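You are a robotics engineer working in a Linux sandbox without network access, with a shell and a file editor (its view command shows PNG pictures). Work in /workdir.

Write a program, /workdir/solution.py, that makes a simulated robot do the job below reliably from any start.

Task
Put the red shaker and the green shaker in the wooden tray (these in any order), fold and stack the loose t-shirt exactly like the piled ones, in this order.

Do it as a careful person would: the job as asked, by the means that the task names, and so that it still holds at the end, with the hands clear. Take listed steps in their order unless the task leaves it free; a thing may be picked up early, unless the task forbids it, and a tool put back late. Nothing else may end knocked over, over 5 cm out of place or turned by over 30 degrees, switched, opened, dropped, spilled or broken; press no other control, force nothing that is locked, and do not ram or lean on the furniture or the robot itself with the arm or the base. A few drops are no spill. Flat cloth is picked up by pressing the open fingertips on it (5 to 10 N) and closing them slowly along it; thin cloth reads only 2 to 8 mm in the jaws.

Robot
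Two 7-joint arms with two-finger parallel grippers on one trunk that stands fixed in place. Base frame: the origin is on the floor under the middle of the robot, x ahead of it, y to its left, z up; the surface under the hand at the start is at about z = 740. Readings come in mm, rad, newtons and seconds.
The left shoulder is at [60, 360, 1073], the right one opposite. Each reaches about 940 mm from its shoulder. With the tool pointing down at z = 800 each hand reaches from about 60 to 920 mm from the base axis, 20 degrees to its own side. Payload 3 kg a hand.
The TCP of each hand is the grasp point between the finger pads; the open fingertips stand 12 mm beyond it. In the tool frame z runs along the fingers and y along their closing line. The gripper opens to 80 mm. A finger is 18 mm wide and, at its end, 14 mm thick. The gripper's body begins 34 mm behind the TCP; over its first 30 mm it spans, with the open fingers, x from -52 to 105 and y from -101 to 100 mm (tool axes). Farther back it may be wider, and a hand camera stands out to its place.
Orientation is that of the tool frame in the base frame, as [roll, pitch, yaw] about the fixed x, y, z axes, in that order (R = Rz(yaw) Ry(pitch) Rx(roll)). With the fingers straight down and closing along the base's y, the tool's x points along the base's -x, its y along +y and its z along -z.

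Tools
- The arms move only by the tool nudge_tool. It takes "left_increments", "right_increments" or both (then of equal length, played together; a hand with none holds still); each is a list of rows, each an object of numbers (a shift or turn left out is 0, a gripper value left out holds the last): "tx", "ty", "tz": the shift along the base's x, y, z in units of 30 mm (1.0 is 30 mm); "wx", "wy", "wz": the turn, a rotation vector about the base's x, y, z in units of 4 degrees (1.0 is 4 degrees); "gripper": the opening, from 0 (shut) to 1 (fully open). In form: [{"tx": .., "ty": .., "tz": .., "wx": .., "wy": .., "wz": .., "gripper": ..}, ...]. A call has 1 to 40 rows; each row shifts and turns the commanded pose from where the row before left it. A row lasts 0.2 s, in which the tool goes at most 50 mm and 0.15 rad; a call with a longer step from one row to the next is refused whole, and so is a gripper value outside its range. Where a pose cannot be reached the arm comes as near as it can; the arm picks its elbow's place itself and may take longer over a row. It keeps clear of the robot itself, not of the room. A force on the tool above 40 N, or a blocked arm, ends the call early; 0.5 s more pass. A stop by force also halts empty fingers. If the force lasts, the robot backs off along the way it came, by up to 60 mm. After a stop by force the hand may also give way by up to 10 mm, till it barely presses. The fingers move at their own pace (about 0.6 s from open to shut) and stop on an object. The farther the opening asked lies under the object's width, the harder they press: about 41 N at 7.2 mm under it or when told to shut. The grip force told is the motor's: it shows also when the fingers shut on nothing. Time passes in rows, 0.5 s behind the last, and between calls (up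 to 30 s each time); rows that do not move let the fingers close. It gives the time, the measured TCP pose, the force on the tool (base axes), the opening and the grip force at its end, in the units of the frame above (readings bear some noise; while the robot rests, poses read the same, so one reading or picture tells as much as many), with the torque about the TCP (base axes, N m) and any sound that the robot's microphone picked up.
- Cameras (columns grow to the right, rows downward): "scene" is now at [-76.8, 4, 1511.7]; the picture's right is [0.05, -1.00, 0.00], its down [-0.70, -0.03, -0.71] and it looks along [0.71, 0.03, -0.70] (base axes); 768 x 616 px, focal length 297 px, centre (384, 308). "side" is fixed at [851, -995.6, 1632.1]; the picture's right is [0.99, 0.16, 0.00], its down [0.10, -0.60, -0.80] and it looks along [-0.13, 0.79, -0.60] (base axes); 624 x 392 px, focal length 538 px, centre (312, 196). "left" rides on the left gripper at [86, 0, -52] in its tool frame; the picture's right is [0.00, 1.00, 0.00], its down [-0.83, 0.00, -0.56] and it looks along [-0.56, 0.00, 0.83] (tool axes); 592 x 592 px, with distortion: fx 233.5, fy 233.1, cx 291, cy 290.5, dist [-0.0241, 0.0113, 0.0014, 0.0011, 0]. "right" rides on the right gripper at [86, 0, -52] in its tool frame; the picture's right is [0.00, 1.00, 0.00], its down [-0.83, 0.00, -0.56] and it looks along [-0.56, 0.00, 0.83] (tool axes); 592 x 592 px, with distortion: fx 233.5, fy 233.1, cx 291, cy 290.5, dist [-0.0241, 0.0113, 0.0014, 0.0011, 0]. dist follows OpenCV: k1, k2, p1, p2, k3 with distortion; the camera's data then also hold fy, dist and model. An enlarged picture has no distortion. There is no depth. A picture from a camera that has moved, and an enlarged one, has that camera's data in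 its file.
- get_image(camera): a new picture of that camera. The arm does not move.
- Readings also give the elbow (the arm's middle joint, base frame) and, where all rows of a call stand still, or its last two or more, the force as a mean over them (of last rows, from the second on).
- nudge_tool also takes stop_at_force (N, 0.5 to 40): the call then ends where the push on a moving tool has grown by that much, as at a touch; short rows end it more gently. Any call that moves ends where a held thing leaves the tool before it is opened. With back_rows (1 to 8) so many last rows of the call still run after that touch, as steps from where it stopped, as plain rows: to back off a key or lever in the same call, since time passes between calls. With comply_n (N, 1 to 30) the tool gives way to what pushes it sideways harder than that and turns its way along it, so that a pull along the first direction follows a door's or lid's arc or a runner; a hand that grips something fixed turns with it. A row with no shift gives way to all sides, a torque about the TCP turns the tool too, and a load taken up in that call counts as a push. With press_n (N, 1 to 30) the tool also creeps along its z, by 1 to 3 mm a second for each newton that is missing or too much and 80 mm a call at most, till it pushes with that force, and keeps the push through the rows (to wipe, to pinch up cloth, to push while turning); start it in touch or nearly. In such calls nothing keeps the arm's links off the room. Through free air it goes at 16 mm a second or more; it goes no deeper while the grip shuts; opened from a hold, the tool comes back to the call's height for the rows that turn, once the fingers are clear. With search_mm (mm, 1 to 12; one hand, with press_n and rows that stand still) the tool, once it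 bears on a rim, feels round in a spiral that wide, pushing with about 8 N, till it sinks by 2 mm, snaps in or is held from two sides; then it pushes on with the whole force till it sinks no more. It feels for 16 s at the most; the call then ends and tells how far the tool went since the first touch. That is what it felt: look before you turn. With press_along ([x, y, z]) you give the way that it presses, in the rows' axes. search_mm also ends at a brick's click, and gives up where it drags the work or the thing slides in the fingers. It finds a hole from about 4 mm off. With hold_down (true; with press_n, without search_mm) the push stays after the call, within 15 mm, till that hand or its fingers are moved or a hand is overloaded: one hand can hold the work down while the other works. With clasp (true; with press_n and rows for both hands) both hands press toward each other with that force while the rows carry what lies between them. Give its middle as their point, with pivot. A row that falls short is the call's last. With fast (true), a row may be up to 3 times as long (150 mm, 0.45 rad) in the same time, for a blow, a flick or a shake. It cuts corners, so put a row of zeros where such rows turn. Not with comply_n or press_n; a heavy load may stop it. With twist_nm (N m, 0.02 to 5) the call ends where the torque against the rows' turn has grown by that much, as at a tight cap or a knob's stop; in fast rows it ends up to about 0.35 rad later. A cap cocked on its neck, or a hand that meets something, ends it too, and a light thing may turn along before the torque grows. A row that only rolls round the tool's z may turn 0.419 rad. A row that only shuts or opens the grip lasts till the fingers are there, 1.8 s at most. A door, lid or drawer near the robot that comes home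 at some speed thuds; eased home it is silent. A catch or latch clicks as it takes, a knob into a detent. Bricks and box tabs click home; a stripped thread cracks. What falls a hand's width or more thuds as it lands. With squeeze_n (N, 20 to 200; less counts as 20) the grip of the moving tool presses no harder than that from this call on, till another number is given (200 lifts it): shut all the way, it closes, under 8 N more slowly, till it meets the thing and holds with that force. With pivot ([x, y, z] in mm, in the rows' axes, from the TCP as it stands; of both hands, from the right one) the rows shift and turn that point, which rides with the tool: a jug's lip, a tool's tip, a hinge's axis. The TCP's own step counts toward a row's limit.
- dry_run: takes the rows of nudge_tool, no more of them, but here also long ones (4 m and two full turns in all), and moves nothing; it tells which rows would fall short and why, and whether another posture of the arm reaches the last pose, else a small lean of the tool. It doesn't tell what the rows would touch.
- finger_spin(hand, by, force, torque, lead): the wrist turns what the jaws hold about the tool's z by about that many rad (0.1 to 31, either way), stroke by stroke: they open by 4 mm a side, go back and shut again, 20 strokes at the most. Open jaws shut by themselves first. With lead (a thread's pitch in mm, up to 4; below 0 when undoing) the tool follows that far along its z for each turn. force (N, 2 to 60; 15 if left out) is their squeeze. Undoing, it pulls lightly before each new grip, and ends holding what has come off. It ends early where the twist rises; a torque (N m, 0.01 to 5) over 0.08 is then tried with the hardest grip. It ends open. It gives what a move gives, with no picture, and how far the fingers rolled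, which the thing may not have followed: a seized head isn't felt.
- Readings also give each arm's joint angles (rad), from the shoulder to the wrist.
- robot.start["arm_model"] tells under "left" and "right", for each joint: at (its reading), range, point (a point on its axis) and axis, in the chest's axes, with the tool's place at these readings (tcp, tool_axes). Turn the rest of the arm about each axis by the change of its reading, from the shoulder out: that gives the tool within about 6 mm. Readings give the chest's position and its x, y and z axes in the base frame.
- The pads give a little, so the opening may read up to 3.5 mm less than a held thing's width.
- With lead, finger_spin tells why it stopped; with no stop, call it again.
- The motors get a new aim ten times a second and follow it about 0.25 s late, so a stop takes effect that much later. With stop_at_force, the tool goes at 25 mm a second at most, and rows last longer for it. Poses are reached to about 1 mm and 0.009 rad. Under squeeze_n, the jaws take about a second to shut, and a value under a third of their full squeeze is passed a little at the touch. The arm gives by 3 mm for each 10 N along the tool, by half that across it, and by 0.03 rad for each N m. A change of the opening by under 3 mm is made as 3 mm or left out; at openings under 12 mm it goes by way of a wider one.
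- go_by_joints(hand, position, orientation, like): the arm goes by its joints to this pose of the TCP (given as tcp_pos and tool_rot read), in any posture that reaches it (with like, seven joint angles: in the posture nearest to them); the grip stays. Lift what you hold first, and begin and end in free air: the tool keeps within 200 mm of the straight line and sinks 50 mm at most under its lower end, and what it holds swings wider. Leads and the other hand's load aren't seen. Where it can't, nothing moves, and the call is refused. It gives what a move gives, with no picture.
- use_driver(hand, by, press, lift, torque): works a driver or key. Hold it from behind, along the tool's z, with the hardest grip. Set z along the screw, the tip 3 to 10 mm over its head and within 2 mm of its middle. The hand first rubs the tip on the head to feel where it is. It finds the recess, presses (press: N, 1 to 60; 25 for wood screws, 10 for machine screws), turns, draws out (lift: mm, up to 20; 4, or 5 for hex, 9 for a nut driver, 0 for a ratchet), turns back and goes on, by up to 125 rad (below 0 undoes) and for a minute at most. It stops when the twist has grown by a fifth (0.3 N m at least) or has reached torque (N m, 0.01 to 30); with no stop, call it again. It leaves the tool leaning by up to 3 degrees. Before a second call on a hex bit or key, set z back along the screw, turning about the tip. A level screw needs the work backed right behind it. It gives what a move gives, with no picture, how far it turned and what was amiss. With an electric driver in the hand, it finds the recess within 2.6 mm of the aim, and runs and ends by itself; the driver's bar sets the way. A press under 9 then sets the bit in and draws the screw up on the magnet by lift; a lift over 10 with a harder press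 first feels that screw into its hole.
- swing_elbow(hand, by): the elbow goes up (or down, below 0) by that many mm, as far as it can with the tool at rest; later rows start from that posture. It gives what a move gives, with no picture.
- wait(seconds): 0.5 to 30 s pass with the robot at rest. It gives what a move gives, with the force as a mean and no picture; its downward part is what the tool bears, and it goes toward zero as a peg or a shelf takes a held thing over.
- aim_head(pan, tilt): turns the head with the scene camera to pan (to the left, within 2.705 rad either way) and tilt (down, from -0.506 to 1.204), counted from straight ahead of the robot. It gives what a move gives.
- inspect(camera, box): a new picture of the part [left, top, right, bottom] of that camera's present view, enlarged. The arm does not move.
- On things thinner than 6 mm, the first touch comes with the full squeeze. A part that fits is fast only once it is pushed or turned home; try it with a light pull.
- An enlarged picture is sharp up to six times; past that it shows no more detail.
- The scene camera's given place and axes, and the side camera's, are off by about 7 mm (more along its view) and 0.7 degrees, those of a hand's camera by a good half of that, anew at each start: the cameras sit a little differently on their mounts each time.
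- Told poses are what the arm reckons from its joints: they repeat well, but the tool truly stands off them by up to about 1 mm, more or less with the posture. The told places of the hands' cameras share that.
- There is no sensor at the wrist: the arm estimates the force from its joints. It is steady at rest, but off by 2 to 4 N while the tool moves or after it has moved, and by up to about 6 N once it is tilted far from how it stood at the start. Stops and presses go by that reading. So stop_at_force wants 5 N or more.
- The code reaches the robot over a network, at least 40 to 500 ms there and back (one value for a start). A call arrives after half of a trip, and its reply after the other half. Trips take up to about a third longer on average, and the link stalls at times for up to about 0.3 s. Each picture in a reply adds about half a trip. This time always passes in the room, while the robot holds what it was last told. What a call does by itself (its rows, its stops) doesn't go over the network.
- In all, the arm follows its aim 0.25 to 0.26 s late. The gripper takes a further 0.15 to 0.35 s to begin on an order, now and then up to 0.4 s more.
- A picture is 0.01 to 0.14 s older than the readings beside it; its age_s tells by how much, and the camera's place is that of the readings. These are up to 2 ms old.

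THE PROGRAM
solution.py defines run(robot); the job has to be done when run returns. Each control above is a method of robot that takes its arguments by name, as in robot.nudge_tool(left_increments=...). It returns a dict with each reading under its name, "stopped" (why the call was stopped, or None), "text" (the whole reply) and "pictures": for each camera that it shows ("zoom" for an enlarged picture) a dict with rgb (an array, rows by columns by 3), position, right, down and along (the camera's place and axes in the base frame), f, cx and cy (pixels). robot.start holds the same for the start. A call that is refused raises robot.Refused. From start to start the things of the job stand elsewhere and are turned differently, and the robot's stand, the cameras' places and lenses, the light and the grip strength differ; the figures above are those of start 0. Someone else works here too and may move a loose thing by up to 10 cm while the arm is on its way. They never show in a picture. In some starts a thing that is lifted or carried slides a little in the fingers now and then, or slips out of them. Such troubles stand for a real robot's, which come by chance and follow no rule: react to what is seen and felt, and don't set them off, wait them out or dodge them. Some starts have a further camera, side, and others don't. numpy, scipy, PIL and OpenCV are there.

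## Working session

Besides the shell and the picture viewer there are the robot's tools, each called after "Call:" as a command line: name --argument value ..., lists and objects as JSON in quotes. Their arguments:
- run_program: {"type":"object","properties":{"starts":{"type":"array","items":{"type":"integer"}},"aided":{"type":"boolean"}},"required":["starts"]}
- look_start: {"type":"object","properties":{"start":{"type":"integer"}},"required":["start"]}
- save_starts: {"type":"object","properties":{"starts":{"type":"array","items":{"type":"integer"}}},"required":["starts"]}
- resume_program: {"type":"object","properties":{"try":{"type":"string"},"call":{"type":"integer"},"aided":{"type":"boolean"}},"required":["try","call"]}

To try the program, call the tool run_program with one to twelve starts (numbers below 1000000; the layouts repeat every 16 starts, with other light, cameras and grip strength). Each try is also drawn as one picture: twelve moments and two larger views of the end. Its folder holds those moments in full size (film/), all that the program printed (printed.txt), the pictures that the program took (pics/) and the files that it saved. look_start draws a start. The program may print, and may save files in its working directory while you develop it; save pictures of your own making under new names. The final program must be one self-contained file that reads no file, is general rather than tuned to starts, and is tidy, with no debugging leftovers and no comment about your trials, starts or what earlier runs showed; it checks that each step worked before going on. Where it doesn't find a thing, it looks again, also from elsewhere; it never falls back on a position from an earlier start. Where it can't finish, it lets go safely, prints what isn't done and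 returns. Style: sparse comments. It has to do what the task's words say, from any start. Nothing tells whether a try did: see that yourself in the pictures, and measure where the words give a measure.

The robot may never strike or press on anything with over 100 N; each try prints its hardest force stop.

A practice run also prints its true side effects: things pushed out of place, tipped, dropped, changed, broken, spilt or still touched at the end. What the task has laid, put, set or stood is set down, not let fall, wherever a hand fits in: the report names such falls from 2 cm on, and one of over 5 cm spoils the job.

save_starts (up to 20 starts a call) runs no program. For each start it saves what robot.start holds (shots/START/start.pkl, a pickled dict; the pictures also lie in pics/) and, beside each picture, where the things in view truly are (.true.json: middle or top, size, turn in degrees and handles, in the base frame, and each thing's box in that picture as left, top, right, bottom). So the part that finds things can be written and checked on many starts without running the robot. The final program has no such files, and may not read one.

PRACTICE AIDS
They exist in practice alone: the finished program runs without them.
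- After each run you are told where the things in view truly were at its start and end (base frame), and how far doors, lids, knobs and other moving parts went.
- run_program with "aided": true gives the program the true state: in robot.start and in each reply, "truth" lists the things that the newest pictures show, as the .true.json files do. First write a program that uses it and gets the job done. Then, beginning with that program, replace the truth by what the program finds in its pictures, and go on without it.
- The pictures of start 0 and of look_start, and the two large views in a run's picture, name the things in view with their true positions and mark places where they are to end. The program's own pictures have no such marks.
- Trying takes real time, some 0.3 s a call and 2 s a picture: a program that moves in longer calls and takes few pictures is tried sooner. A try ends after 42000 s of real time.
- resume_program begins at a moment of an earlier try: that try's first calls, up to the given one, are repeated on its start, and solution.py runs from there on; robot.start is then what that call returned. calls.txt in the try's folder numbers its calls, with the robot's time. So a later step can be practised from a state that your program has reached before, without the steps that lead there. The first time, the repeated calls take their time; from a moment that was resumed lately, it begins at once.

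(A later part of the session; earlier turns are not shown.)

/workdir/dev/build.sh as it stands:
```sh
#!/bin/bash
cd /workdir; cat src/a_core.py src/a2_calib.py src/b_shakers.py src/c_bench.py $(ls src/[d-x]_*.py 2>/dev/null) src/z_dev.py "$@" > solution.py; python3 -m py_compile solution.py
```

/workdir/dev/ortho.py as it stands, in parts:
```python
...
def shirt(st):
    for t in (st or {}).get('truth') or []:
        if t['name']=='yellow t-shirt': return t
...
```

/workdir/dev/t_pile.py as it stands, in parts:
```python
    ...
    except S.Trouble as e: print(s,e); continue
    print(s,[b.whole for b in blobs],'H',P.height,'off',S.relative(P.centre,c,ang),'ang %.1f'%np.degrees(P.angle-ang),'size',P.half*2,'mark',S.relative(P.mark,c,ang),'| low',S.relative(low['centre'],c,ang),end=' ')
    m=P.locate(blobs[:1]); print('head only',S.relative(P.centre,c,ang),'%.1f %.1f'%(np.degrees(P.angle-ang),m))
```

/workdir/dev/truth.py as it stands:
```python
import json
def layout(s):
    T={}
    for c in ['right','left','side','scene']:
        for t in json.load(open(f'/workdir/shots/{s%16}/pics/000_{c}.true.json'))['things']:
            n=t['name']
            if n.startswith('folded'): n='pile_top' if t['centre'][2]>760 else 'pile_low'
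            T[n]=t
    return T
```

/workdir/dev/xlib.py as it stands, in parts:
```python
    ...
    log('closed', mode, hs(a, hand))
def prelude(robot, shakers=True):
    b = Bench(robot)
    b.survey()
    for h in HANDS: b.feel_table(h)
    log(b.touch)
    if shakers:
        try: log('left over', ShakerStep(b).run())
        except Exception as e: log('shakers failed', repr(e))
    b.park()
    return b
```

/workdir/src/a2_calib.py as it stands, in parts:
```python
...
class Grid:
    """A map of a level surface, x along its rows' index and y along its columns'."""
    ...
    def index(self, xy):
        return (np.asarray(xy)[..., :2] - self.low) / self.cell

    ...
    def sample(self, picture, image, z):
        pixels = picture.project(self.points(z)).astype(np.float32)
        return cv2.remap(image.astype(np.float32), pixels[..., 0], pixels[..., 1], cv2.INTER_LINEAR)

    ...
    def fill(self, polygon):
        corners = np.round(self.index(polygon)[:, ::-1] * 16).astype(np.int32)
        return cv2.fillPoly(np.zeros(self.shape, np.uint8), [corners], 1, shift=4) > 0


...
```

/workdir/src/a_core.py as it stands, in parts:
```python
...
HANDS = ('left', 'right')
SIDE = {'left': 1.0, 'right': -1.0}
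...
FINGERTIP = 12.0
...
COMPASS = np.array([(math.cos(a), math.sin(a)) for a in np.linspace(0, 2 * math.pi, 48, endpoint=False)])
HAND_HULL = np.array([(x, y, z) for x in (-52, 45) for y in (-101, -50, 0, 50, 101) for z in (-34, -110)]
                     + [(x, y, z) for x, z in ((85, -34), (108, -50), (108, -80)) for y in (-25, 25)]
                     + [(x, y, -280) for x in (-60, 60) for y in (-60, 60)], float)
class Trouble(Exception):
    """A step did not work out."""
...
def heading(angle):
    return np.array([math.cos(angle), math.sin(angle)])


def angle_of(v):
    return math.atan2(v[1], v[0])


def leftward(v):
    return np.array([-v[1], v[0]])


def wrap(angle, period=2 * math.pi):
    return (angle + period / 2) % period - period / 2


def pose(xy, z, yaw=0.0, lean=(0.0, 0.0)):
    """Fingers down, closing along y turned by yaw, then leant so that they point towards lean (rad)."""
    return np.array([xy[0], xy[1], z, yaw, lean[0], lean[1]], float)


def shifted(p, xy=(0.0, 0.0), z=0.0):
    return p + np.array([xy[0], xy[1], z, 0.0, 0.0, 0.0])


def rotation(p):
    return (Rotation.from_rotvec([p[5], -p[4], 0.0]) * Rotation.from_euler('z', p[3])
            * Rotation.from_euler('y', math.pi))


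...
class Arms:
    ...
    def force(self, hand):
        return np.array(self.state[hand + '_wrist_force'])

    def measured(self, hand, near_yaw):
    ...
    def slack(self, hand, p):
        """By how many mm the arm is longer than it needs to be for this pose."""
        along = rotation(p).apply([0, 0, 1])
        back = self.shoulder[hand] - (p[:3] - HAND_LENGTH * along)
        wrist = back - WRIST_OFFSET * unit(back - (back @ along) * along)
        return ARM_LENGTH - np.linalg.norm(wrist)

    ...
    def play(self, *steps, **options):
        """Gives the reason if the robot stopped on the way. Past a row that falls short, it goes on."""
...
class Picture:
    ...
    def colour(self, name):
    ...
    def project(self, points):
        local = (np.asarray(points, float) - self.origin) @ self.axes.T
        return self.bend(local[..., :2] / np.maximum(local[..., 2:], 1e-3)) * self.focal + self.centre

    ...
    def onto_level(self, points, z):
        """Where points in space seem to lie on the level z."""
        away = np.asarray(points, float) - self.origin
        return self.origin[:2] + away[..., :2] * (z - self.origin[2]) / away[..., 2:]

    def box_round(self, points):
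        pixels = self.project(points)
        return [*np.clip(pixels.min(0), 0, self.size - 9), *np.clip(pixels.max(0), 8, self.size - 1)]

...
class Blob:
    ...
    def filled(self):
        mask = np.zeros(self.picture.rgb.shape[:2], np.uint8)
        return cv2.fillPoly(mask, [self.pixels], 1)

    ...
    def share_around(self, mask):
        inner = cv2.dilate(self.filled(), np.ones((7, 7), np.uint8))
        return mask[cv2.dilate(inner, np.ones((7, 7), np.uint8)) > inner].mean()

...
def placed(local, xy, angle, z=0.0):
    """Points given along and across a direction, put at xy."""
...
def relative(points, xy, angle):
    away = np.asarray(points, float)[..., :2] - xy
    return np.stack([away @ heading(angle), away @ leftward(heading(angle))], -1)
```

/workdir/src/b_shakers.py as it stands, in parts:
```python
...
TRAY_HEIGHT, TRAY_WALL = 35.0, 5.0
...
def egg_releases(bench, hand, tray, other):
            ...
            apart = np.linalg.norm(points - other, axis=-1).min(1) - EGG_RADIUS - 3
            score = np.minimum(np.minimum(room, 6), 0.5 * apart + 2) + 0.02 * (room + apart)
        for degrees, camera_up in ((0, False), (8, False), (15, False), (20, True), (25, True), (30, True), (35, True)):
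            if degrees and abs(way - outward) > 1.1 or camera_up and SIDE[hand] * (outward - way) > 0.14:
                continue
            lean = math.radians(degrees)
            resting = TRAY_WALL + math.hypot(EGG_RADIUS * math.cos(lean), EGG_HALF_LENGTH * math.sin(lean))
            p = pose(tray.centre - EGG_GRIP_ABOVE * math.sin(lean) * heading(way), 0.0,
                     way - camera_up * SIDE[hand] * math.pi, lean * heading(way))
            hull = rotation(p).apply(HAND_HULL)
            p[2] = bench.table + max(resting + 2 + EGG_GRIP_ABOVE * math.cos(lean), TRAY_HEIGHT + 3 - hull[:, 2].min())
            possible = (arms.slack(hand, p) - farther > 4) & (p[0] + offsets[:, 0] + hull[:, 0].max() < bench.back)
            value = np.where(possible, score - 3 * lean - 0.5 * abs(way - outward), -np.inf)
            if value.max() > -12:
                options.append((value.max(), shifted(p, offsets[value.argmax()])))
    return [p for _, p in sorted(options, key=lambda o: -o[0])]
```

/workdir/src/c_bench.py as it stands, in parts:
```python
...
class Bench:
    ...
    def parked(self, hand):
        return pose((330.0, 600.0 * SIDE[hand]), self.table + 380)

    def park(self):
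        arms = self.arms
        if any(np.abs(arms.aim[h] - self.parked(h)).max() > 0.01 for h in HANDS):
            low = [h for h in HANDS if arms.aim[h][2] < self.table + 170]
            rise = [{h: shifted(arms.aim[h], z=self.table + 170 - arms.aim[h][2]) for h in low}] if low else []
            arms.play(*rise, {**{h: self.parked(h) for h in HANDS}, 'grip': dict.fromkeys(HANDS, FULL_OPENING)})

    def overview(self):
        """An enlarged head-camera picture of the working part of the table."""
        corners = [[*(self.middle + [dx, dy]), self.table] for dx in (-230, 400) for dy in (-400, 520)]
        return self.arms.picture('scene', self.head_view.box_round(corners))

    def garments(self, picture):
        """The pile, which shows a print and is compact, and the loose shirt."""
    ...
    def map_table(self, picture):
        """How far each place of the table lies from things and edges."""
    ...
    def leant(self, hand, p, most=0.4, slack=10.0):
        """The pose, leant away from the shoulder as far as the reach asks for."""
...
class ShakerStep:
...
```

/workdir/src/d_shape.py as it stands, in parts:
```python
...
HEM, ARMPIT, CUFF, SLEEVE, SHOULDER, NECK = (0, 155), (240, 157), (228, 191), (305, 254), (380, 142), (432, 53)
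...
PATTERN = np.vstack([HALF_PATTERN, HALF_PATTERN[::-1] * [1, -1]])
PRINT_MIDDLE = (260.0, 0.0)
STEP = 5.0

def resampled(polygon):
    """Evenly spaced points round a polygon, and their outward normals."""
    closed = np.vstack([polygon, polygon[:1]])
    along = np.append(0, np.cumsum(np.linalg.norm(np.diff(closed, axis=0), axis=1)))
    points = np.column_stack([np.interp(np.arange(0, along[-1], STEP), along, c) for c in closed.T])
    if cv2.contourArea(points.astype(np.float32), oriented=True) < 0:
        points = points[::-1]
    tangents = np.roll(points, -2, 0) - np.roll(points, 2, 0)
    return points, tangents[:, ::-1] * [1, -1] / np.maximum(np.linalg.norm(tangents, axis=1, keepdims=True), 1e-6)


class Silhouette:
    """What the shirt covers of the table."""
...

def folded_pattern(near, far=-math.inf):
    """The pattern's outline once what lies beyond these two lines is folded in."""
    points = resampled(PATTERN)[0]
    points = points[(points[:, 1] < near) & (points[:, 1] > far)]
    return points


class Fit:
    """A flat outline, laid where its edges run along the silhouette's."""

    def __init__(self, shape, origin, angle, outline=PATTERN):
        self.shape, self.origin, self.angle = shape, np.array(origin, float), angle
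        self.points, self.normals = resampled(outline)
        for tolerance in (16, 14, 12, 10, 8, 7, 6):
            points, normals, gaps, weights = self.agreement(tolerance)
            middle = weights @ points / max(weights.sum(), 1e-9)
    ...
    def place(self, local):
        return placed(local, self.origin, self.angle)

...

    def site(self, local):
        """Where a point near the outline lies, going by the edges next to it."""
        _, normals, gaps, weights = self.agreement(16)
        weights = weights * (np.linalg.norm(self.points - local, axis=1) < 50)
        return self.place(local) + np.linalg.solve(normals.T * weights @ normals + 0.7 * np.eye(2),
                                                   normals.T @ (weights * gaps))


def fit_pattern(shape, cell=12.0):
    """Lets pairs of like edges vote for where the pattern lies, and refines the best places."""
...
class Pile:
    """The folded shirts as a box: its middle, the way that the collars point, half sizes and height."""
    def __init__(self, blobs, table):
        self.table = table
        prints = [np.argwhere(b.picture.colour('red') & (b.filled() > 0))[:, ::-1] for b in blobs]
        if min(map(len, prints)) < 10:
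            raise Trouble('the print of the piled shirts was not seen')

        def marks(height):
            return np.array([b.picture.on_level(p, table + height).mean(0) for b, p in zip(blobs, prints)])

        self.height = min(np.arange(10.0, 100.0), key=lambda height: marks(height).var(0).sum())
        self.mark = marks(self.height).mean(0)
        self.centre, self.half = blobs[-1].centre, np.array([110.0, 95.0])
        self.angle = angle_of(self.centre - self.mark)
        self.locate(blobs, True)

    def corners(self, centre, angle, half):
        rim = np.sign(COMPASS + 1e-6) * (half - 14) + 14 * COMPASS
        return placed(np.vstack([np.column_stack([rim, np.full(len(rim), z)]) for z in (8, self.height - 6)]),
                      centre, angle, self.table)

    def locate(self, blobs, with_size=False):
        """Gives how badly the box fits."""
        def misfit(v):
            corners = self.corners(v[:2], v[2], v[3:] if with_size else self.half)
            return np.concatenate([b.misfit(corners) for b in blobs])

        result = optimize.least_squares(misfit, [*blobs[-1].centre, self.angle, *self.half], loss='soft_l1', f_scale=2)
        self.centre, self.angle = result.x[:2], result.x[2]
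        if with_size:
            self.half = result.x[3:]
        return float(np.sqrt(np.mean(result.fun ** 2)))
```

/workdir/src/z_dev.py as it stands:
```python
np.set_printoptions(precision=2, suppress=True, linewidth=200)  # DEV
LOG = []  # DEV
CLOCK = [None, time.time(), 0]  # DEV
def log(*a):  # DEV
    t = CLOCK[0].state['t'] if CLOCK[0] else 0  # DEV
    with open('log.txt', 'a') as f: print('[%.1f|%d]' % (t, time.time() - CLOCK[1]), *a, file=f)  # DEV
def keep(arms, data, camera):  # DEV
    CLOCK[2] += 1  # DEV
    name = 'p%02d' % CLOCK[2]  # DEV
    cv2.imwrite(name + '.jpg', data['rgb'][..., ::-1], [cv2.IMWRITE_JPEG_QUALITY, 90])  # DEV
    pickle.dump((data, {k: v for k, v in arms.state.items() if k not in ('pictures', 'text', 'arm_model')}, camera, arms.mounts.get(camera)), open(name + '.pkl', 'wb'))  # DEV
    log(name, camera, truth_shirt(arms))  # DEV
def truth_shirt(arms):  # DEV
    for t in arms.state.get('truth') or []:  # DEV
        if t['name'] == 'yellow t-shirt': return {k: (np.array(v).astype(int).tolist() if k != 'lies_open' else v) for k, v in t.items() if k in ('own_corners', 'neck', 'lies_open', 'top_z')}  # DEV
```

View /workdir/tmp/m.png

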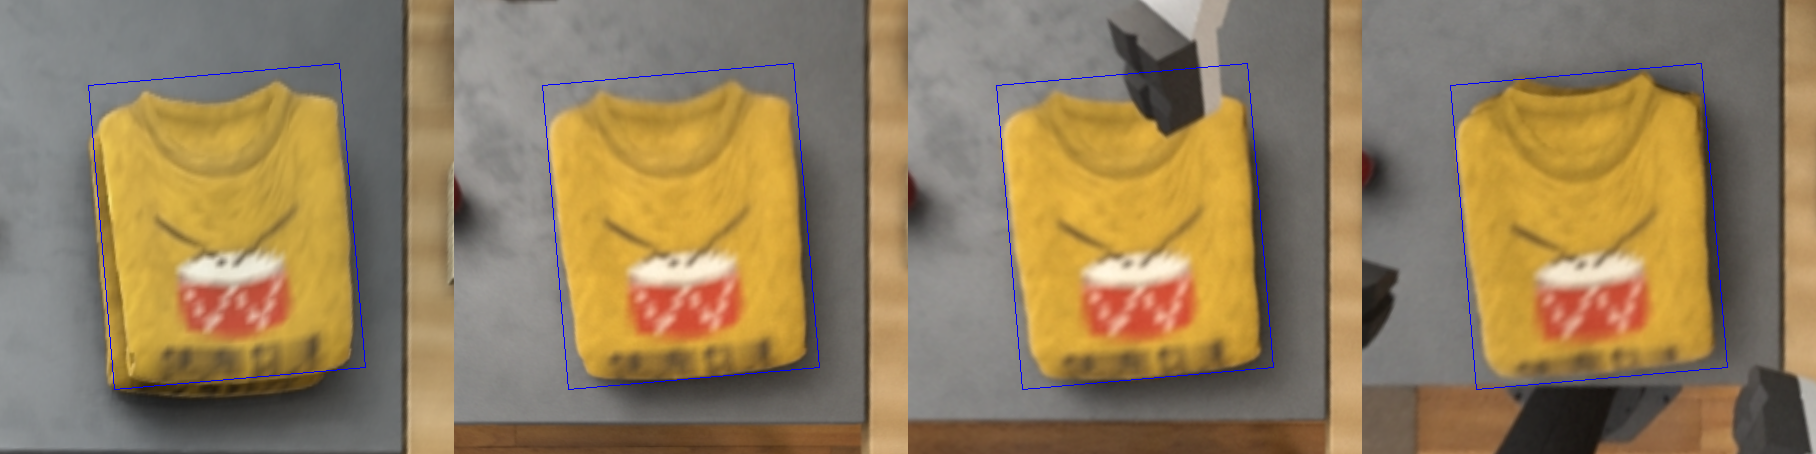

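```bash
cd /workdir; python3 - <<'E'
p='src/d_shape.py'; s=open(p).read()
a=s.index("def folded_pattern("); b=s.index("class Fit:")
s=s[:a]+'''def folded_pattern(near, far=-math.inf, start=0.0):
    """The pattern's outline once what lies beyond these lines is folded in."""
    points = resampled(PATTERN, 1.0)[0]
    points = points[(points[:, 1] < near) & (points[:, 1] > far)]
    return np.maximum(points, [start, -math.inf])


def shoulder_line(sideways):
    return np.interp(abs(sideways), [NECK[1], SHOULDER[1]], [NECK[0], SHOULDER[0]])


'''+s[b:]
s=s.replace("def resampled(polygon):","def resampled(polygon, step=STEP):").replace("np.arange(0, along[-1], STEP)","np.arange(0, along[-1], step)")
s=s.replace('''        return placed(np.vstack([np.column_stack([rim, np.full(len(rim), z)]) for z in (8, self.height - 6)]),
                      centre, angle, self.table)
''','''        rims = [np.column_stack([rim, np.full(len(rim), z)]) for z in (8, self.height - 6)]
        collar = [(half[0] + COLLAR_RISE, k * NECK[1], self.height - 6) for k in (-1, 1)]
        return placed(np.vstack([*rims, collar]), centre, angle, self.table)
''')
s=s.replace("PRINT_MIDDLE = (260.0, 0.0)","PRINT_MIDDLE, COLLAR_RISE = (260.0, 0.0), 12.0")
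s=s.replace('''    def site(self, local):''','''    def edge(self, axis, sign, low, high):
        """Where the silhouette ends along (0) or across (1) the pattern, between two places on the other axis."""
        points, normals = self.local(self.shape.points), placed(self.shape.normals, np.zeros(2), -self.angle)
        chosen = (normals[:, axis] * sign > 0.5) & (points[:, 1 - axis] > low) & (points[:, 1 - axis] < high)
        return np.median(points[chosen, axis]) if chosen.any() else math.nan

    def site(self, local):''')
open(p,'w').write(s)
E
cat > src/e_cloth.py <<'E'


# ---------------------------------------------------------------- handling cloth

class Cloth:
    """Looks at the shirt, pinches it, carries it and lets it go. A point is x, y and a height above the table."""

    def __init__(self, bench, tray):
        self.bench, self.arms, self.tray = bench, bench.arms, tray
        self.line, self.twist = 0.0, {}
        bench.park()
        picture = bench.overview()
        self.pile = self.measure_pile(picture)
        self.right, self.left = self.measure_room(picture)
        self.grid = Grid((bench.front + 2, self.right - 150), (bench.back + 20, self.left + 60), 2.0)

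    def measure_pile(self, picture):
        bench, arms = self.bench, self.arms
        blob, _ = bench.garments(picture)
        if blob is None:
            raise Trouble('the pile was not found')
        hand = min(HANDS, key=lambda h: np.linalg.norm(blob.centre - arms.shoulder[h][:2]))
        arms.play({hand: pose(blob.centre + [40, 0], bench.table + 350)}, {'rows': 1})
        above = self.patch_at(arms.picture(hand), blob.centre)
        if above is None:
            raise Trouble('the pile was not seen from above')
        return Pile([blob, above], bench.table)

    def patch_at(self, picture, xy):
        blobs = [b for b in picture.blobs(picture.colour('yellow'), self.bench.table + 35, 100)
                 if b.area > 18000 and np.linalg.norm(b.centre - xy) < 140]
        return min(blobs, key=lambda b: np.linalg.norm(b.centre - xy), default=None)

    def measure_room(self, picture):
        """From where to where along y the table is free beside the pile."""
        bench, grid = self.bench, self.bench.grid
        bench.map_table(picture)
        cloth = ndimage.binary_dilation(grid.sample(picture, picture.colour('yellow'), bench.table) > 0.5, iterations=15)
        x, y = grid.xy[:, 0, 0], grid.xy[0, :, 1]
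        taken = (~(bench.bare | cloth))[(x > bench.front + 40) & (x < bench.front + 320)].mean(0) > 0.1
        right = self.pile.outline()[:, 1].max()
        return right, y[taken & (y > right + 560)].min(initial=right + 750)

    def shadow(self, picture, thing, height, level):
        box = [(a, b, z) for a, b in (thing.half + 16) * [[1, 1], [1, -1], [-1, 1], [-1, -1]] for z in (0, height)]
        seen = picture.onto_level(placed(box, thing.centre, thing.angle, self.bench.table), level)
        return self.grid.fill(cv2.convexHull(seen.astype(np.float32))[:, 0])

    def head_picture(self):
        corners = [[*self.grid.xy[i, j], self.bench.table] for i in (0, -1) for j in (0, -1)]
        corners += [[*xy, self.bench.table] for xy in self.pile.centre + 190 * COMPASS]
        return self.arms.picture('scene', self.bench.head_view.box_round(corners))

    def covered(self, picture, level):
        mask = self.grid.sample(picture, picture.colour('yellow') | picture.colour('red'), level) > 0.5
        mask &= ~self.shadow(picture, self.pile, self.pile.height + 5, level)
        mask &= ~self.shadow(picture, self.tray, TRAY_HEIGHT + 15, level)
        return ndimage.binary_closing(ndimage.binary_opening(mask, iterations=2), iterations=3)

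    def silhouette(self, mask, printed):
        labels, count = ndimage.label(mask)
        if not count or np.bincount(labels[mask]).max() * self.grid.cell ** 2 < 4000:
            raise Trouble('the loose t-shirt is not in sight')
        mask = ndimage.binary_fill_holes(labels == np.bincount(labels[mask]).argmax())
        printed = self.grid.xy[printed & mask]
        return Silhouette(self.grid, mask, printed if len(printed) > 100 else printed[:0])

    def look(self, thickness=6.0, park=True):
        if park:
            self.bench.park()
        picture, level = self.head_picture(), self.bench.table + thickness / 2
        if park:
            self.pile.follow(self.patch_at(picture, self.pile.centre))
        return self.silhouette(self.covered(picture, level), self.grid.sample(picture, picture.colour('red'), level) > 0.5)

    def footprint(self, shape):
        """The silhouette without what only seems covered, behind high folds."""
        bench, arms = self.bench, self.arms
        yaw = arms.bearing('left', shape.centre) - 0.95 * math.pi
        arms.play({'left': bench.leant('left', pose(shape.centre, bench.table + 300, yaw))}, {'rows': 1})
        picture = arms.picture('left')
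        usable = np.ones(picture.light.shape)
        usable[int(picture.centre[1] + 0.22 * picture.focal[1]):] = 0
        bare = ~self.covered(picture, bench.table + 3) & (self.grid.sample(picture, usable, bench.table + 3) > 0.99)
        return self.silhouette(ndimage.binary_opening(shape.mask & ~bare, iterations=2), np.zeros_like(bare))

    def at(self, hand, point, yaw, lean):
        """The pose with the fingertips at a point."""
        p = pose(point, self.bench.touch[hand] + point[2], yaw, lean)
        along = rotation(p).apply([0, 0, 1])
        p[:3] -= FINGERTIP * (along + [0, 0, 1]) - [0, 0, 6 * math.hypot(*along[:2])]
        return p

    def tip(self, hand):
        p = self.arms.aim[hand]
        return p[:2] + FINGERTIP * rotation(p).apply([0, 0, 1])[:2]

    def hits(self, p):
        hull = p[:3] + rotation(p).apply(HAND_HULL)
        floor = np.where(hull[:, 0] > self.bench.front - 15, 8.0, -100.0)
        for thing, height in ((self.pile, self.pile.height + 7), (self.tray, TRAY_HEIGHT + 20)):
            floor[(np.abs(relative(hull, thing.centre, thing.angle)) < thing.half + 12).all(1)] = height
        floor[hull[:, 1] > self.left] = 130
        floor[hull[:, 0] > self.bench.back] = 170
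        return bool((hull[:, 2] < self.bench.table + floor).any())

    def carrying(self, hand, point, yaw, lean=np.zeros(2)):
        """The pose for holding cloth at a point, leant outward as far as the reach asks and the room allows."""
        outward, p = heading(self.arms.bearing(hand, point)), self.at(hand, point, yaw, lean)
        for more in np.arange(0.05, 0.9, 0.05):
            further = self.at(hand, point, yaw, lean + more * outward)
            if self.arms.slack(hand, p) >= 12 or self.hits(further) or np.linalg.norm(further[4:]) > 0.95:
                break
            p = further
        return p

    def touching(self, hand, xy, yaw, least=0.0, turns=(0.0, 0.2, -0.2, 0.4, -0.4)):
        """A pose with both fingertips on the table, leant by at least so much towards the yaw; None if there is none."""
        outward = heading(self.arms.bearing(hand, xy))
        options = [(abs(turn) + 0.7 * abs(lean - least) + 3 * askew, turn, lean, askew)
                   for turn in turns for lean in np.arange(-0.6, 0.61, 0.05) for askew in (0.0, 0.08)
                   if lean > least - 0.01 or not least]
        for _, turn, lean, askew in sorted(options):
            across = leftward(heading(yaw + turn))
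            p = self.at(hand, [*xy, 0.0], yaw + turn,
                        lean * SIDE[hand] * SIDE[hand] * heading(yaw + turn) + askew * np.sign(across @ outward) * across)
            if self.arms.slack(hand, p) >= 8 and not self.hits(p):
                return p
        return None

    def pair_poses(self, sites, spread=0.0):
        """Poses for pinching at two places, with the fingers closing across the line between them."""
        line = math.pi / 2 + wrap(angle_of(sites['left'] - sites['right']) - math.pi / 2)
        poses = {h: self.touching(h, sites[h], line - math.pi * (h == 'left'), spread) for h in HANDS}
        return poses if -0.45 < line < 3.0 and all(p is not None for p in poses.values()) else None

    def pinch(self, poses, opening, thickness=None):
        """Presses the open fingers on the cloth and shuts them; gives whether they hold it."""
        arms = self.arms

        def above(height):
            return {h: shifted(p, z=height) for h, p in poses.items()}

        way = [{**above(110), 'grip': dict.fromkeys(poses, opening)}]
        if len(poses) == 2:
            way.insert(0, {h: shifted(p, (0, 110 * SIDE[h]), 170) for h, p in poses.items()})
        if thickness is None:
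            arms.play(*way, above(35))
            arms.play(above(-4), stop_at_force=6)
        else:
            arms.play(*way, above(thickness + 25), {**above(thickness + 1), 'speed': 60})
        if any(np.linalg.norm(arms.measured(h, 0.0)[:2] - p[:2]) > 10 for h, p in poses.items()):
            return False
        log('down', hs(arms, *poses))  # DEV
        arms.play({**{h: arms.aim[h] for h in poses}, 'rows': V.get('settle', 4)}, {'grip': dict.fromkeys(poses, 0)}, {'rows': 1},
                  press_n=V.get('press', 7), squeeze_n=V.get('squeeze', 60))
        log('shut', hs(arms, *poses), 'dz', [round(arms.aim[h][2] - p[2], 1) for h, p in poses.items()])  # DEV
        return self.holds(poses)

    def holds(self, hands=HANDS):
        return all(0.15 < self.arms.opening(h) < 25 for h in hands)

    def join(self):
        """From here on the hands turn with the line between them."""
        self.line = math.pi / 2 + wrap(angle_of(self.tip('left') - self.tip('right')) - math.pi / 2)
        self.twist = {h: self.arms.aim[h][3] - self.line for h in HANDS}

    def both(self, points, **more):
        """The step that takes both hands to these points. Close together, they lean away from each other."""
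        between = np.subtract(points['left'][:2], points['right'][:2])
        line = math.pi / 2 + wrap(angle_of(between) - math.pi / 2)
        spread = np.interp(np.linalg.norm(between), [190, 300], [0.33, 0.0])
        step = {}
        for h in HANDS:
            aside = abs(math.cos(line)) * np.interp(points[h][2], [10, 50], [0.0, 0.8])
            lean = -SIDE[h] * spread * (heading(line) + [0.0, aside])
            step[h] = self.carrying(h, points[h], line + self.twist[h], lean)
        return {**step, **more}

    def level(self, middle, line, span, height, **more):
        return self.both({h: [*(middle + SIDE[h] * span / 2 * heading(line)), height] for h in HANDS}, **more)

    def reaches(self, step):
        return all(self.arms.slack(h, step[h]) >= 6 for h in HANDS if h in step)

    def let_go(self, sweep=np.zeros(2), opening=30):
        """Opens the fingers and wipes the pinched pleat over in that direction."""
        arms = self.arms
        arms.play({'grip': dict.fromkeys(HANDS, opening)}, {'rows': 1},
                  {**{h: shifted(arms.aim[h], sweep, 2) for h in HANDS}, 'speed': 80},
                  {**{h: shifted(arms.aim[h], 1.3 * sweep, 70) for h in HANDS}, 'speed': 180}, squeeze_n=200)
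E
cat > src/f_shirt.py <<'E'


# ---------------------------------------------------------------- the shirt

HANG = 520.0
NORTH = math.pi / 2


class ShirtStep:
    """Spreads the shirt, lays it face down with one side folded in, folds the rest and puts it on the pile."""

    def __init__(self, bench, tray):
        self.bench, self.arms, self.cloth = bench, bench.arms, Cloth(bench, tray)
        pile = self.cloth.pile
        self.width, self.length = 2 * pile.half[1] + 4, 2 * pile.half[0] + COLLAR_RISE + 4
        self.origin, self.angle = None, NORTH
        self.near = self.far = self.start = None
        log('pile', pile.centre, pile.angle, pile.half, pile.height, 'room', self.cloth.right, self.cloth.left, 'size', self.width, self.length)  # DEV

    def run(self):
        for _ in range(V.get('rounds', 12)):
            shape = self.cloth.look()
            fit = fit_pattern(shape)
            show(fit, 'any')  # DEV
            hold = self.side_hold(fit) if fit.score > 600 else None
            if hold is None:
                self.spread(shape, fit)
            elif self.lay_from_side(*hold) and self.fold_far_side() and self.fold_in_half() and self.stack():
                return
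            self.put_down()
        raise Trouble('the t-shirt could not be folded')

    def put_down(self):
        """Lowers what a hand may still hold onto the free table and opens."""
        cloth, arms = self.cloth, self.arms
        holding = [h for h in HANDS if cloth.holds([h])]
        if holding:
            middle = np.array([self.bench.front + 180, (cloth.right + cloth.left) / 2 - 60])
            high = max(max(arms.aim[h][2] for h in holding) - self.bench.table, 150)
            for height in (high, 70):
                arms.play({**{h: self.bench.parked(h) for h in HANDS},
                           **{h: cloth.carrying(h, [*(middle + [0, 110 * SIDE[h]]), height], -SIDE[h] * NORTH) for h in holding}})
        if min(arms.opening(h) for h in HANDS) < 25:
            cloth.let_go()

    def first_hold(self, shape, fit):
        """Where the left hand takes the shirt: by a shoulder if one shows, else by an end that stands out."""
        places = []
        if fit.score > 600:
            places = [(fit.site((392, k * 75)), heading(fit.angle)) for k in (1, -1) if fit.seen((415, k * 75), 40) > 0.7]
        shape = self.cloth.footprint(shape)
        tips = sorted(shape.tips(), key=lambda t: 0.4 * t[0][1] - np.linalg.norm(t[0] - shape.centre))
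        log('tips', [t[0] for t in tips])  # DEV
        places += [(xy - 22 * way, way) for xy, way in tips] + [(shape.centre, heading(math.pi))]
        for xy, way in places:
            bearing = self.arms.bearing('left', xy)
            outward = way @ heading(bearing) > 0
            p = self.cloth.touching('left', xy, bearing - math.pi * outward, turns=(0.0, 0.2, 0.4))
            if p is not None:
                return p
        raise Trouble('the t-shirt is out of reach')

    def spread(self, shape, fit):
        """Hangs the shirt from one hand, takes its lowest end with the other, pulls it taut and lays it out."""
        cloth, arms, bench = self.cloth, self.arms, self.bench
        if not cloth.pinch({'left': self.first_hold(shape, fit)}, 50):
            return
        x, y = bench.front + 170, cloth.right + 130
        while not cloth.reaches({'left': cloth.carrying('left', [x, y, HANG], -NORTH)}):
            y += 10
        travel = min(400.0, cloth.left - 130 - y)
        hand = np.array([x, y + travel, HANG + 20 - travel])
        stop = arms.play({'left': shifted(arms.aim['left'], z=50), 'speed': 130},
                         {'left': cloth.carrying('left', [x, y, HANG], -NORTH)}, {'rows': 2},
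                         {'left': cloth.carrying('left', hand, -NORTH), 'speed': 200})
        if stop or not cloth.holds(['left']):
            return
        trail = cloth.look(park=False)
        ends = [(xy - 18 * way) for xy, way in trail.tips() if xy[1] < hand[1] - 90]
        ends.sort(key=lambda xy: -np.linalg.norm(xy - hand[:2]))
        log('ends', ends)  # DEV
        poses = [p for p in (cloth.touching('right', xy, NORTH) for xy in ends) if p is not None]
        if not poses or not cloth.pinch({'right': poses[0]}, 46, 5):
            return
        lying = np.linalg.norm(cloth.tip('right') - hand[:2])
        cloth.twist = {'left': -math.pi, 'right': 0.0}
        middle = np.array([bench.front + 150, min((cloth.right + cloth.left) / 2, cloth.right + 345)])
        if arms.play(cloth.level(middle, NORTH, math.hypot(lying, hand[2]) - 10, 390)) or not cloth.holds():
            return
        arms.play(cloth.level(middle, NORTH, min(lying + hand[2] + 40, 510), 390), stop_at_force=5)
        span = 0.96 * np.linalg.norm(cloth.tip('left') - cloth.tip('right'))
        log('taut', span, lying, hand, hs(arms, *HANDS))  # DEV
        end = np.array([bench.front + 60, middle[1]])
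        if cloth.holds() and not arms.play(self.hanging(end, span, 340, 30), {'rows': 2}, cloth.level(end, NORTH, span, 18, speed=200)):
            cloth.let_go(np.array([-10.0, 0.0]), 40)

    def hanging(self, end, span, height, drag):
        """The step to where a lay that ends here begins, as far out as the arms reach."""
        for ahead in np.arange(min(height + drag, self.bench.back - 40 - end[0]), 0, -10):
            step = self.cloth.level(end + [ahead, 0], NORTH, span, height)
            if self.cloth.reaches(step):
                log('touchdown', ahead, 'of', height + drag)  # DEV
                return step
        raise Trouble('the table is out of reach')

    def side_hold(self, fit):
        """Pinches on the fold line of one side, at the hem and at the shoulder; at the hem's corner if only that shows."""
        crease, options = self.width / 2 + V.get('crease', 0), []
        for k in (1, -1):
            shoulder = np.array([shoulder_line(crease) - 23, k * crease])
            seen = [fit.seen(np.multiply(q, (1, k)), r) for q, r in (((405, 95), 45), (SLEEVE, 60), ((0, 105), 45), ((60, 155), 60))]
            log('side', k, np.array(seen))  # DEV
            if seen[0] < 0.65 or seen[1] < 0.4:
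                continue
            clean = seen[2] > 0.75 and seen[3] > 0.6
            if clean:
                hem = fit.site((16, k * crease))
            else:
                corner = fit.place(np.multiply(HEM, (1, k)))
                tips = [xy - 18 * way for xy, way in fit.shape.tips() if np.linalg.norm(xy - corner) < 75]
                if not tips:
                    continue
                hem = min(tips, key=lambda xy: np.linalg.norm(xy - corner))
            poses = self.cloth.pair_poses({'left': fit.site(shoulder), 'right': hem})
            if poses:
                options.append((clean, k < 0, sum(seen), poses))
        if not options:
            return None
        clean, body_near, _, poses = max(options, key=lambda o: o[:3])
        return poses, clean and body_near

    def lay_from_side(self, poses, neat):
        """Lifted on its fold line, the side hangs behind the body; gives whether the shirt then lies face down under it."""
        cloth, arms = self.cloth, self.arms
        opening = V.get('opening', 32)
        if not cloth.pinch(poses, opening, 4):
            return False
        cloth.join()
        tips = {h: cloth.tip(h) for h in HANDS}
        middle, span = (tips['left'] + tips['right']) / 2, np.linalg.norm(tips['left'] - tips['right']) + V.get('tension', 4)
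        hem = cloth.right + 110
        end = np.array([self.bench.front + 20 + opening / 2, hem + 16 + span / 2])
        depth = self.width / 2 + SLEEVE[1] - opening / 2 + (0 if neat else 15)
        up = [cloth.level(middle, cloth.line, span, 50, speed=140),
              cloth.level((middle + end + [depth, 0]) / 2, (cloth.line + NORTH) / 2, span, 0.8 * depth),
              self.hanging(end, span, depth + 25, V.get('drag', 30))]
        if V.get('shake'): up += [{h: shifted(up[-1][h], (d, 0)) for h in HANDS} for d in (-45, 0, -45, 0)]  # DEV
        if arms.play(*up, {'rows': 2}) or not cloth.holds():
            return False
        face_down = self.print_shows()
        log('hanging', 'neat', neat, 'face down', face_down, span, hs(arms, *HANDS))  # DEV
        if arms.play(cloth.level(end, NORTH, span, V.get('rest', 9), speed=V.get('speed', 200))):
            return False
        log('laid', hs(arms, *HANDS))  # DEV
        cloth.let_go(np.array([-V.get('sweep', 22.0), 0.0]))
        self.origin, self.angle = np.array([end[0] - opening / 2 + self.width / 2, hem]), NORTH
        return neat and face_down

    def print_shows(self):
        """Whether the shirt, as it hangs from the hands, turns its print to the robot."""
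        corners = np.array([[*self.cloth.tip(h), self.arms.aim[h][2] - down] for h, down in
                            (('left', 15), ('right', 15), ('right', 260), ('left', 260))])
        around = corners + [[0, 60, 20], [0, -60, 20], [0, -60, -160], [0, 60, -160]]
        picture = self.arms.picture('scene', self.bench.head_view.box_round(around))
        inside = cv2.fillPoly(np.zeros(picture.light.shape, np.uint8), [picture.project(corners).astype(np.int32)], 1) > 0
        blobs = picture.blobs(picture.colour('red') & inside, self.bench.table)
        on_cloth = sum(b.filled().sum() for b in blobs if b.share_around(picture.colour('yellow')) > 0.3)
        log('print share', on_cloth / inside.sum())  # DEV
        return on_cloth > 0.003 * inside.sum()

    def refit(self, outline, thickness, name):
        """Finds the partly folded shirt near where it was left."""
        shape = self.cloth.look(thickness)
        middle = placed(resampled(outline)[0], self.origin, self.angle).mean(0)
        origins = [self.origin + shift * (shape.points.mean(0) - middle) for shift in (0, 1)]
        fit = max((Fit(shape, origin, self.angle + turn, outline) for origin in origins for turn in (-0.1, 0, 0.1)),
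                  key=lambda f: f.score)
        self.origin, self.angle = fit.origin, fit.angle
        show(fit, name)  # DEV
        return fit

    def fold_over(self, way, flaps, rests, pull):
        """Pulls the pinched edge back a little, turns it over along the given way and lets it go."""
        cloth = self.cloth
        starts = {h: cloth.tip(h) - pull * way for h in HANDS}
        steps = [cloth.both({h: [*starts[h], 4 + min(pull, 100) * 0.6] for h in HANDS}, speed=110)]
        for ahead, up in ((0.5, 0.5), (1.0, 0.97), (1.55, 0.55), (2.0, 0.0)):
            steps.append(cloth.both({h: [*(starts[h] + ahead * flaps[h] * way), up * flaps[h] + rests[h] * ahead / 2]
                                     for h in HANDS}, speed=V.get('fold', 150)))
        if self.arms.play(*steps) or not cloth.holds():
            return False
        log('folded', hs(self.arms, *HANDS))  # DEV
        cloth.let_go(V.get('sweep', 22.0) * way)
        return True

    def fold_far_side(self):
        cloth, half = self.cloth, self.width / 2
        fit = self.refit(folded_pattern(half), 6, 'one side')
        near = np.array([fit.edge(1, 1, 20, 140), fit.edge(1, 1, 230, 370)])
        log('near crease', near, 'matched', fit.matched.mean(), 'beyond', fit.beyond.max())  # DEV
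        if fit.matched.mean() < V.get('flat', 0.6) or not np.all(np.abs(near - half) < 30):
            return False
        opening = V.get('opening', 32)
        local = {'right': np.array([15, 13 - HEM[1]]), 'left': np.array([SLEEVE[0] - 3, 17 - SLEEVE[1]])}
        sites = {h: fit.site(local[h]) for h in HANDS}
        poses = {h: cloth.touching(h, sites[h], fit.angle - math.pi * (h == 'left')) for h in HANDS}
        if any(p is None for p in poses.values()) or not cloth.pinch(poses, opening, 3):
            return False
        cloth.join()
        creases = dict(zip(('right', 'left'), (near - self.width - half) / 2))
        flaps = {h: creases[h] - 2 - local[h][1] - opening / 2 for h in HANDS}
        log('flaps', flaps)  # DEV
        way = leftward(heading(fit.angle))
        self.origin = self.origin - (opening / 2 + 4) * way
        self.near, self.far = near.mean(), np.mean(list(creases.values()))
        return self.fold_over(way, flaps, {'right': 9, 'left': 15}, 4)

    def end_sites(self, fit, along, low, high):
        """The places for the far (left) and near (right) hand on a line across the folded shirt."""
        far, near = fit.edge(1, -1, low, high), fit.edge(1, 1, low, high)
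        log('edges', far, near)  # DEV
        if not abs(near - far - self.width) < 45:
            return None
        return {'left': fit.place((along['left'], far + 15)), 'right': fit.place((along['right'], near - 15))}

    def fold_in_half(self):
        cloth, opening = self.cloth, V.get('opening', 32) + 4
        fit = self.refit(folded_pattern(self.near, self.far), 10, 'strip')
        hem = {'left': fit.edge(0, -1, self.far + 10, -20), 'right': fit.edge(0, -1, 20, self.near - 10)}
        log('hem', hem, 'matched', fit.matched.mean(), 'beyond', fit.beyond.max())  # DEV
        sites = self.end_sites(fit, {h: hem[h] + 14 for h in HANDS}, 10, 70)
        poses = sites and fit.matched.mean() > V.get('flat', 0.6) and cloth.pair_poses(sites, V.get('spread', 0.35))
        if not poses or not cloth.pinch(poses, opening, 6):
            return False
        cloth.join()
        way, self.start = heading(fit.angle), NECK[0] - self.length
        flaps = {h: self.start - 5 - hem[h] - 14 - opening / 2 for h in HANDS}
        for pull in range(4, 260, 10):
            if cloth.reaches(cloth.both({h: [*(sites[h] + (2 * flaps[h] + 30 - pull) * way), 18] for h in HANDS})):
                break
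        log('flaps', flaps, 'pull', pull)  # DEV
        self.origin = self.origin - (opening / 2 + pull) * way
        return self.fold_over(way, flaps, dict.fromkeys(HANDS, 18), pull)

    def stack(self):
        cloth, arms, pile = self.cloth, self.arms, self.cloth.pile
        opening = V.get('opening', 32) + 8
        fit = self.refit(folded_pattern(self.near, self.far, self.start), 18, 'packet')
        edge = {'left': fit.edge(0, -1, self.far + 10, -20), 'right': fit.edge(0, -1, 20, self.near - 10)}
        log('fold edge', edge, 'matched', fit.matched.mean(), 'beyond', fit.beyond.max())  # DEV
        sites = self.end_sites(fit, {h: edge[h] + 16 for h in HANDS}, self.start + 15, self.start + 80)
        poses = sites and fit.matched.mean() > V.get('flat', 0.6) and cloth.pair_poses(sites, V.get('spread', 0.35))
        if not poses or not cloth.pinch(poses, opening, 13):
            return False
        cloth.join()
        tips = {h: cloth.tip(h) for h in HANDS}
        middle, span = (tips['left'] + tips['right']) / 2, np.linalg.norm(tips['left'] - tips['right']) + 2
        hang = NECK[0] - np.mean(list(edge.values())) - V.get('gather', 22)
        line, way = pile.angle + NORTH, heading(pile.angle)
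        end = pile.centre + (pile.half[0] + COLLAR_RISE + 2 - hang) * way
        high = pile.height + hang + 25
        for aside in range(0, 150, 10):
            begin = end + (hang + 25 + V.get('overshoot', 10)) * way + aside * heading(arms.bearing('left', end) + math.pi)
            if cloth.reaches(cloth.level(begin, line, span, high)):
                break
        log('stack', 'hang', hang, 'end', end, 'begin', begin, 'aside', aside)  # DEV
        steps = [cloth.level(middle, cloth.line, span, 50, speed=120), cloth.level(middle, cloth.line, span, high, speed=180)]
        steps += [cloth.level(middle + (begin - middle) * k, cloth.line + (line - cloth.line) * min(1, 1.4 * k), span, high, speed=180)
                  for k in (0.25, 0.5, 0.75, 1.0)]
        if arms.play(*steps, {'rows': 2}) or not cloth.holds():
            return False
        log('over pile', hs(arms, *HANDS)); snap(self.bench, True)  # DEV
        arms.play(cloth.level((begin + end) / 2 - 3 * way, line, span, (high + pile.height + 12) / 2, speed=130),
                  cloth.level(end, line, span, pile.height + 14, speed=130))
        log('on pile', hs(arms, *HANDS))  # DEV
        cloth.let_go(-V.get('sweep', 22.0) * way, 36)
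        return True
E
python3 - <<'E'
p='/workdir/src/e_cloth.py'; s=open(p).read()
s=s.replace("lean * SIDE[hand] * SIDE[hand] * heading","lean * heading")
open(p,'w').write(s)
p='/workdir/src/d_shape.py'; s=open(p).read()
s=s.replace('''    def locate(self, blobs, with_size=False):
        """Gives how badly the box fits."""
        def misfit(v):
            corners = self.corners(v[:2], v[2], v[3:] if with_size else self.half)
            return np.concatenate([b.misfit(corners) for b in blobs])

        result = optimize.least_squares(misfit, [*blobs[-1].centre, self.angle, *self.half], loss='soft_l1', f_scale=2)
        self.centre, self.angle = result.x[:2], result.x[2]
        if with_size:
            self.half = result.x[3:]
        return float(np.sqrt(np.mean(result.fun ** 2)))
''','''    def outline(self):
        return self.corners(self.centre, self.angle, self.half)[:, :2]

    def follow(self, blob):
        """Takes over the place of a patch that has the pile's outline, if it has been moved."""
        if blob is not None:
            v, misfit = blob.fit(lambda v: self.corners(v[:2], v[2], self.half), [*blob.centre, self.angle])
            if misfit < 4 and (np.linalg.norm(v[:2] - self.centre) > 5 or abs(v[2] - self.angle) > 0.04):
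                self.centre, self.angle = v[:2], v[2]
''')
s=s.replace('''        self.mark = marks(self.height).mean(0)
        self.centre, self.half = blobs[-1].centre, np.array([110.0, 95.0])
        self.angle = angle_of(self.centre - self.mark)
        self.locate(blobs, True)
''','''        middle, mark = blobs[-1].centre, marks(self.height).mean(0)
        v = optimize.least_squares(lambda v: np.concatenate([b.misfit(self.corners(v[:2], v[2], v[3:])) for b in blobs]),
                                   [*middle, angle_of(middle - mark), 100.0, 90.0], loss='soft_l1', f_scale=2).x
        self.centre, self.angle, self.half = v[:2], v[2], v[3:]
        self.mark = relative(mark, self.centre, self.angle)
''')
open(p,'w').write(s)
E
cat >> src/z_dev.py <<'E'
V = {}  # DEV
def hs(arms, *hands):  # DEV
    return ' '.join('%s%s o%.1f f%.0f F%s' % (h[0], np.round(arms.state[h + '_tcp_pos']), arms.opening(h), arms.state[h + '_finger_force'], arms.force(h)) for h in hands)  # DEV
def snap(b, side=False):  # DEV
    a = b.arms  # DEV
    a.picture('scene', b.head_view.box_round([[*(b.middle + [dx, dy]), b.table + dz] for dx in (-230, 250) for dy in (-380, 400) for dz in (0, 330)]))  # DEV
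    if side and 'side' in a.robot.start['pictures']: a.picture('side')  # DEV
def show(fit, name):  # DEV
    pickle.dump((name, fit.place(fit.points), fit.matched, fit.shape.points, fit.score), open('p%02d.fit' % CLOCK[2], 'wb'))  # DEV
    log('fit', name, 'score %.0f' % fit.score, 'origin', fit.origin, 'angle %.0f' % math.degrees(fit.angle), 'matched %.2f' % fit.matched.mean(), 'area %.0f' % (fit.shape.area / 1000))  # DEV
E
python3 - <<'E'
p='/workdir/dev/xlib.py'; s=open(p).read()
a=s.index("def hs("); b=s.index("def prelude(")
s=s[:a]+s[b:]
s=s.replace('''    if shakers:
        try: log('left over', ShakerStep(b).run())
        except Exception as e: log('shakers failed', repr(e))
    b.park()
    return b''','''    step = ShakerStep(b)
    try: log('left over', step.run())
    except Exception as e: log('shakers failed', repr(e))
    return b, step.tray''')
open(p,'w').write(s)
E
sed -i "s/m=P.locate(blobs\[:1\]); print.*/P.follow(blobs[0]); print(S.relative(P.centre,c,ang))/; s/S.relative(P.mark,c,ang)/P.mark/" dev/t_pile.py; dev/build.sh; python3 dev/t_pile.py
```

```text
12 [True, True] H 35.0 off [-4.97  0.15] ang 0.4 size [195.82 179.04] mark [-57.12   0.41] | low [10.07  3.82] [-4.97  0.15]
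15 [True, True] H 33.0 off [-2.62  1.7 ] ang -0.6 size [198.32 180.68] mark [-56.58  -0.8 ] | low [12.88  7.7 ] [-2.62  1.7 ]
2 [True, True] H 34.0 off [-1.47  1.07] ang -1.0 size [196.95 179.53] mark [-57.39  -0.41] | low [10.  2.] [-1.47  1.07]
6 [True, True] H 33.0 off [-3.03  0.64] ang -0.8 size [197.13 179.74] mark [-56.99  -0.98] | low [12.56  5.93] [-3.03  0.64]
9 [True, True] H 35.0 off [-4.19  0.38] ang -0.6 size [194.26 178.7 ] mark [-57.25  -0.67] | low [12.56  5.93] [-4.19  0.38]
0 [True, True] H 32.0 off [-1.37  0.1 ] ang -0.4 size [199.65 181.07] mark [-57.23  -0.57] | low [10.05 -0.3 ] [-1.37  0.1 ]
1 [True, True] H 33.0 off [-2.05  0.21] ang -0.2 size [197.69 179.7 ] mark [-57.46  -0.65] | low [10.05 -0.3 ] [-2.05  0.21]
10 [True, True] H 32.0 off [-3.82  2.33] ang -0.1 size [197.58 180.31] mark [-57.34  -0.13] | low [10.07  3.82] [-3.82  2.33]
12 [True, True] H 35.0 off [-4.79  0.5 ] ang 0.4 size [195.26 179.84] mark [-57.31   0.1 ] | low [10.07  3.82] [-4.79  0.5 ]
7 [True, True] H 35.0 off [-2.64  1.75] ang 0.2 size [196.57 180.19] mark [-57.77   0.36] | low [10.07  3.82] [-2.64  1.75]
9 [True, True] H 34.0 off [-3.93  0.22] ang -0.5 size [195.42 179.23] mark [-57.22  -0.35] | low [12.56  5.93] [-3.93  0.22]
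```

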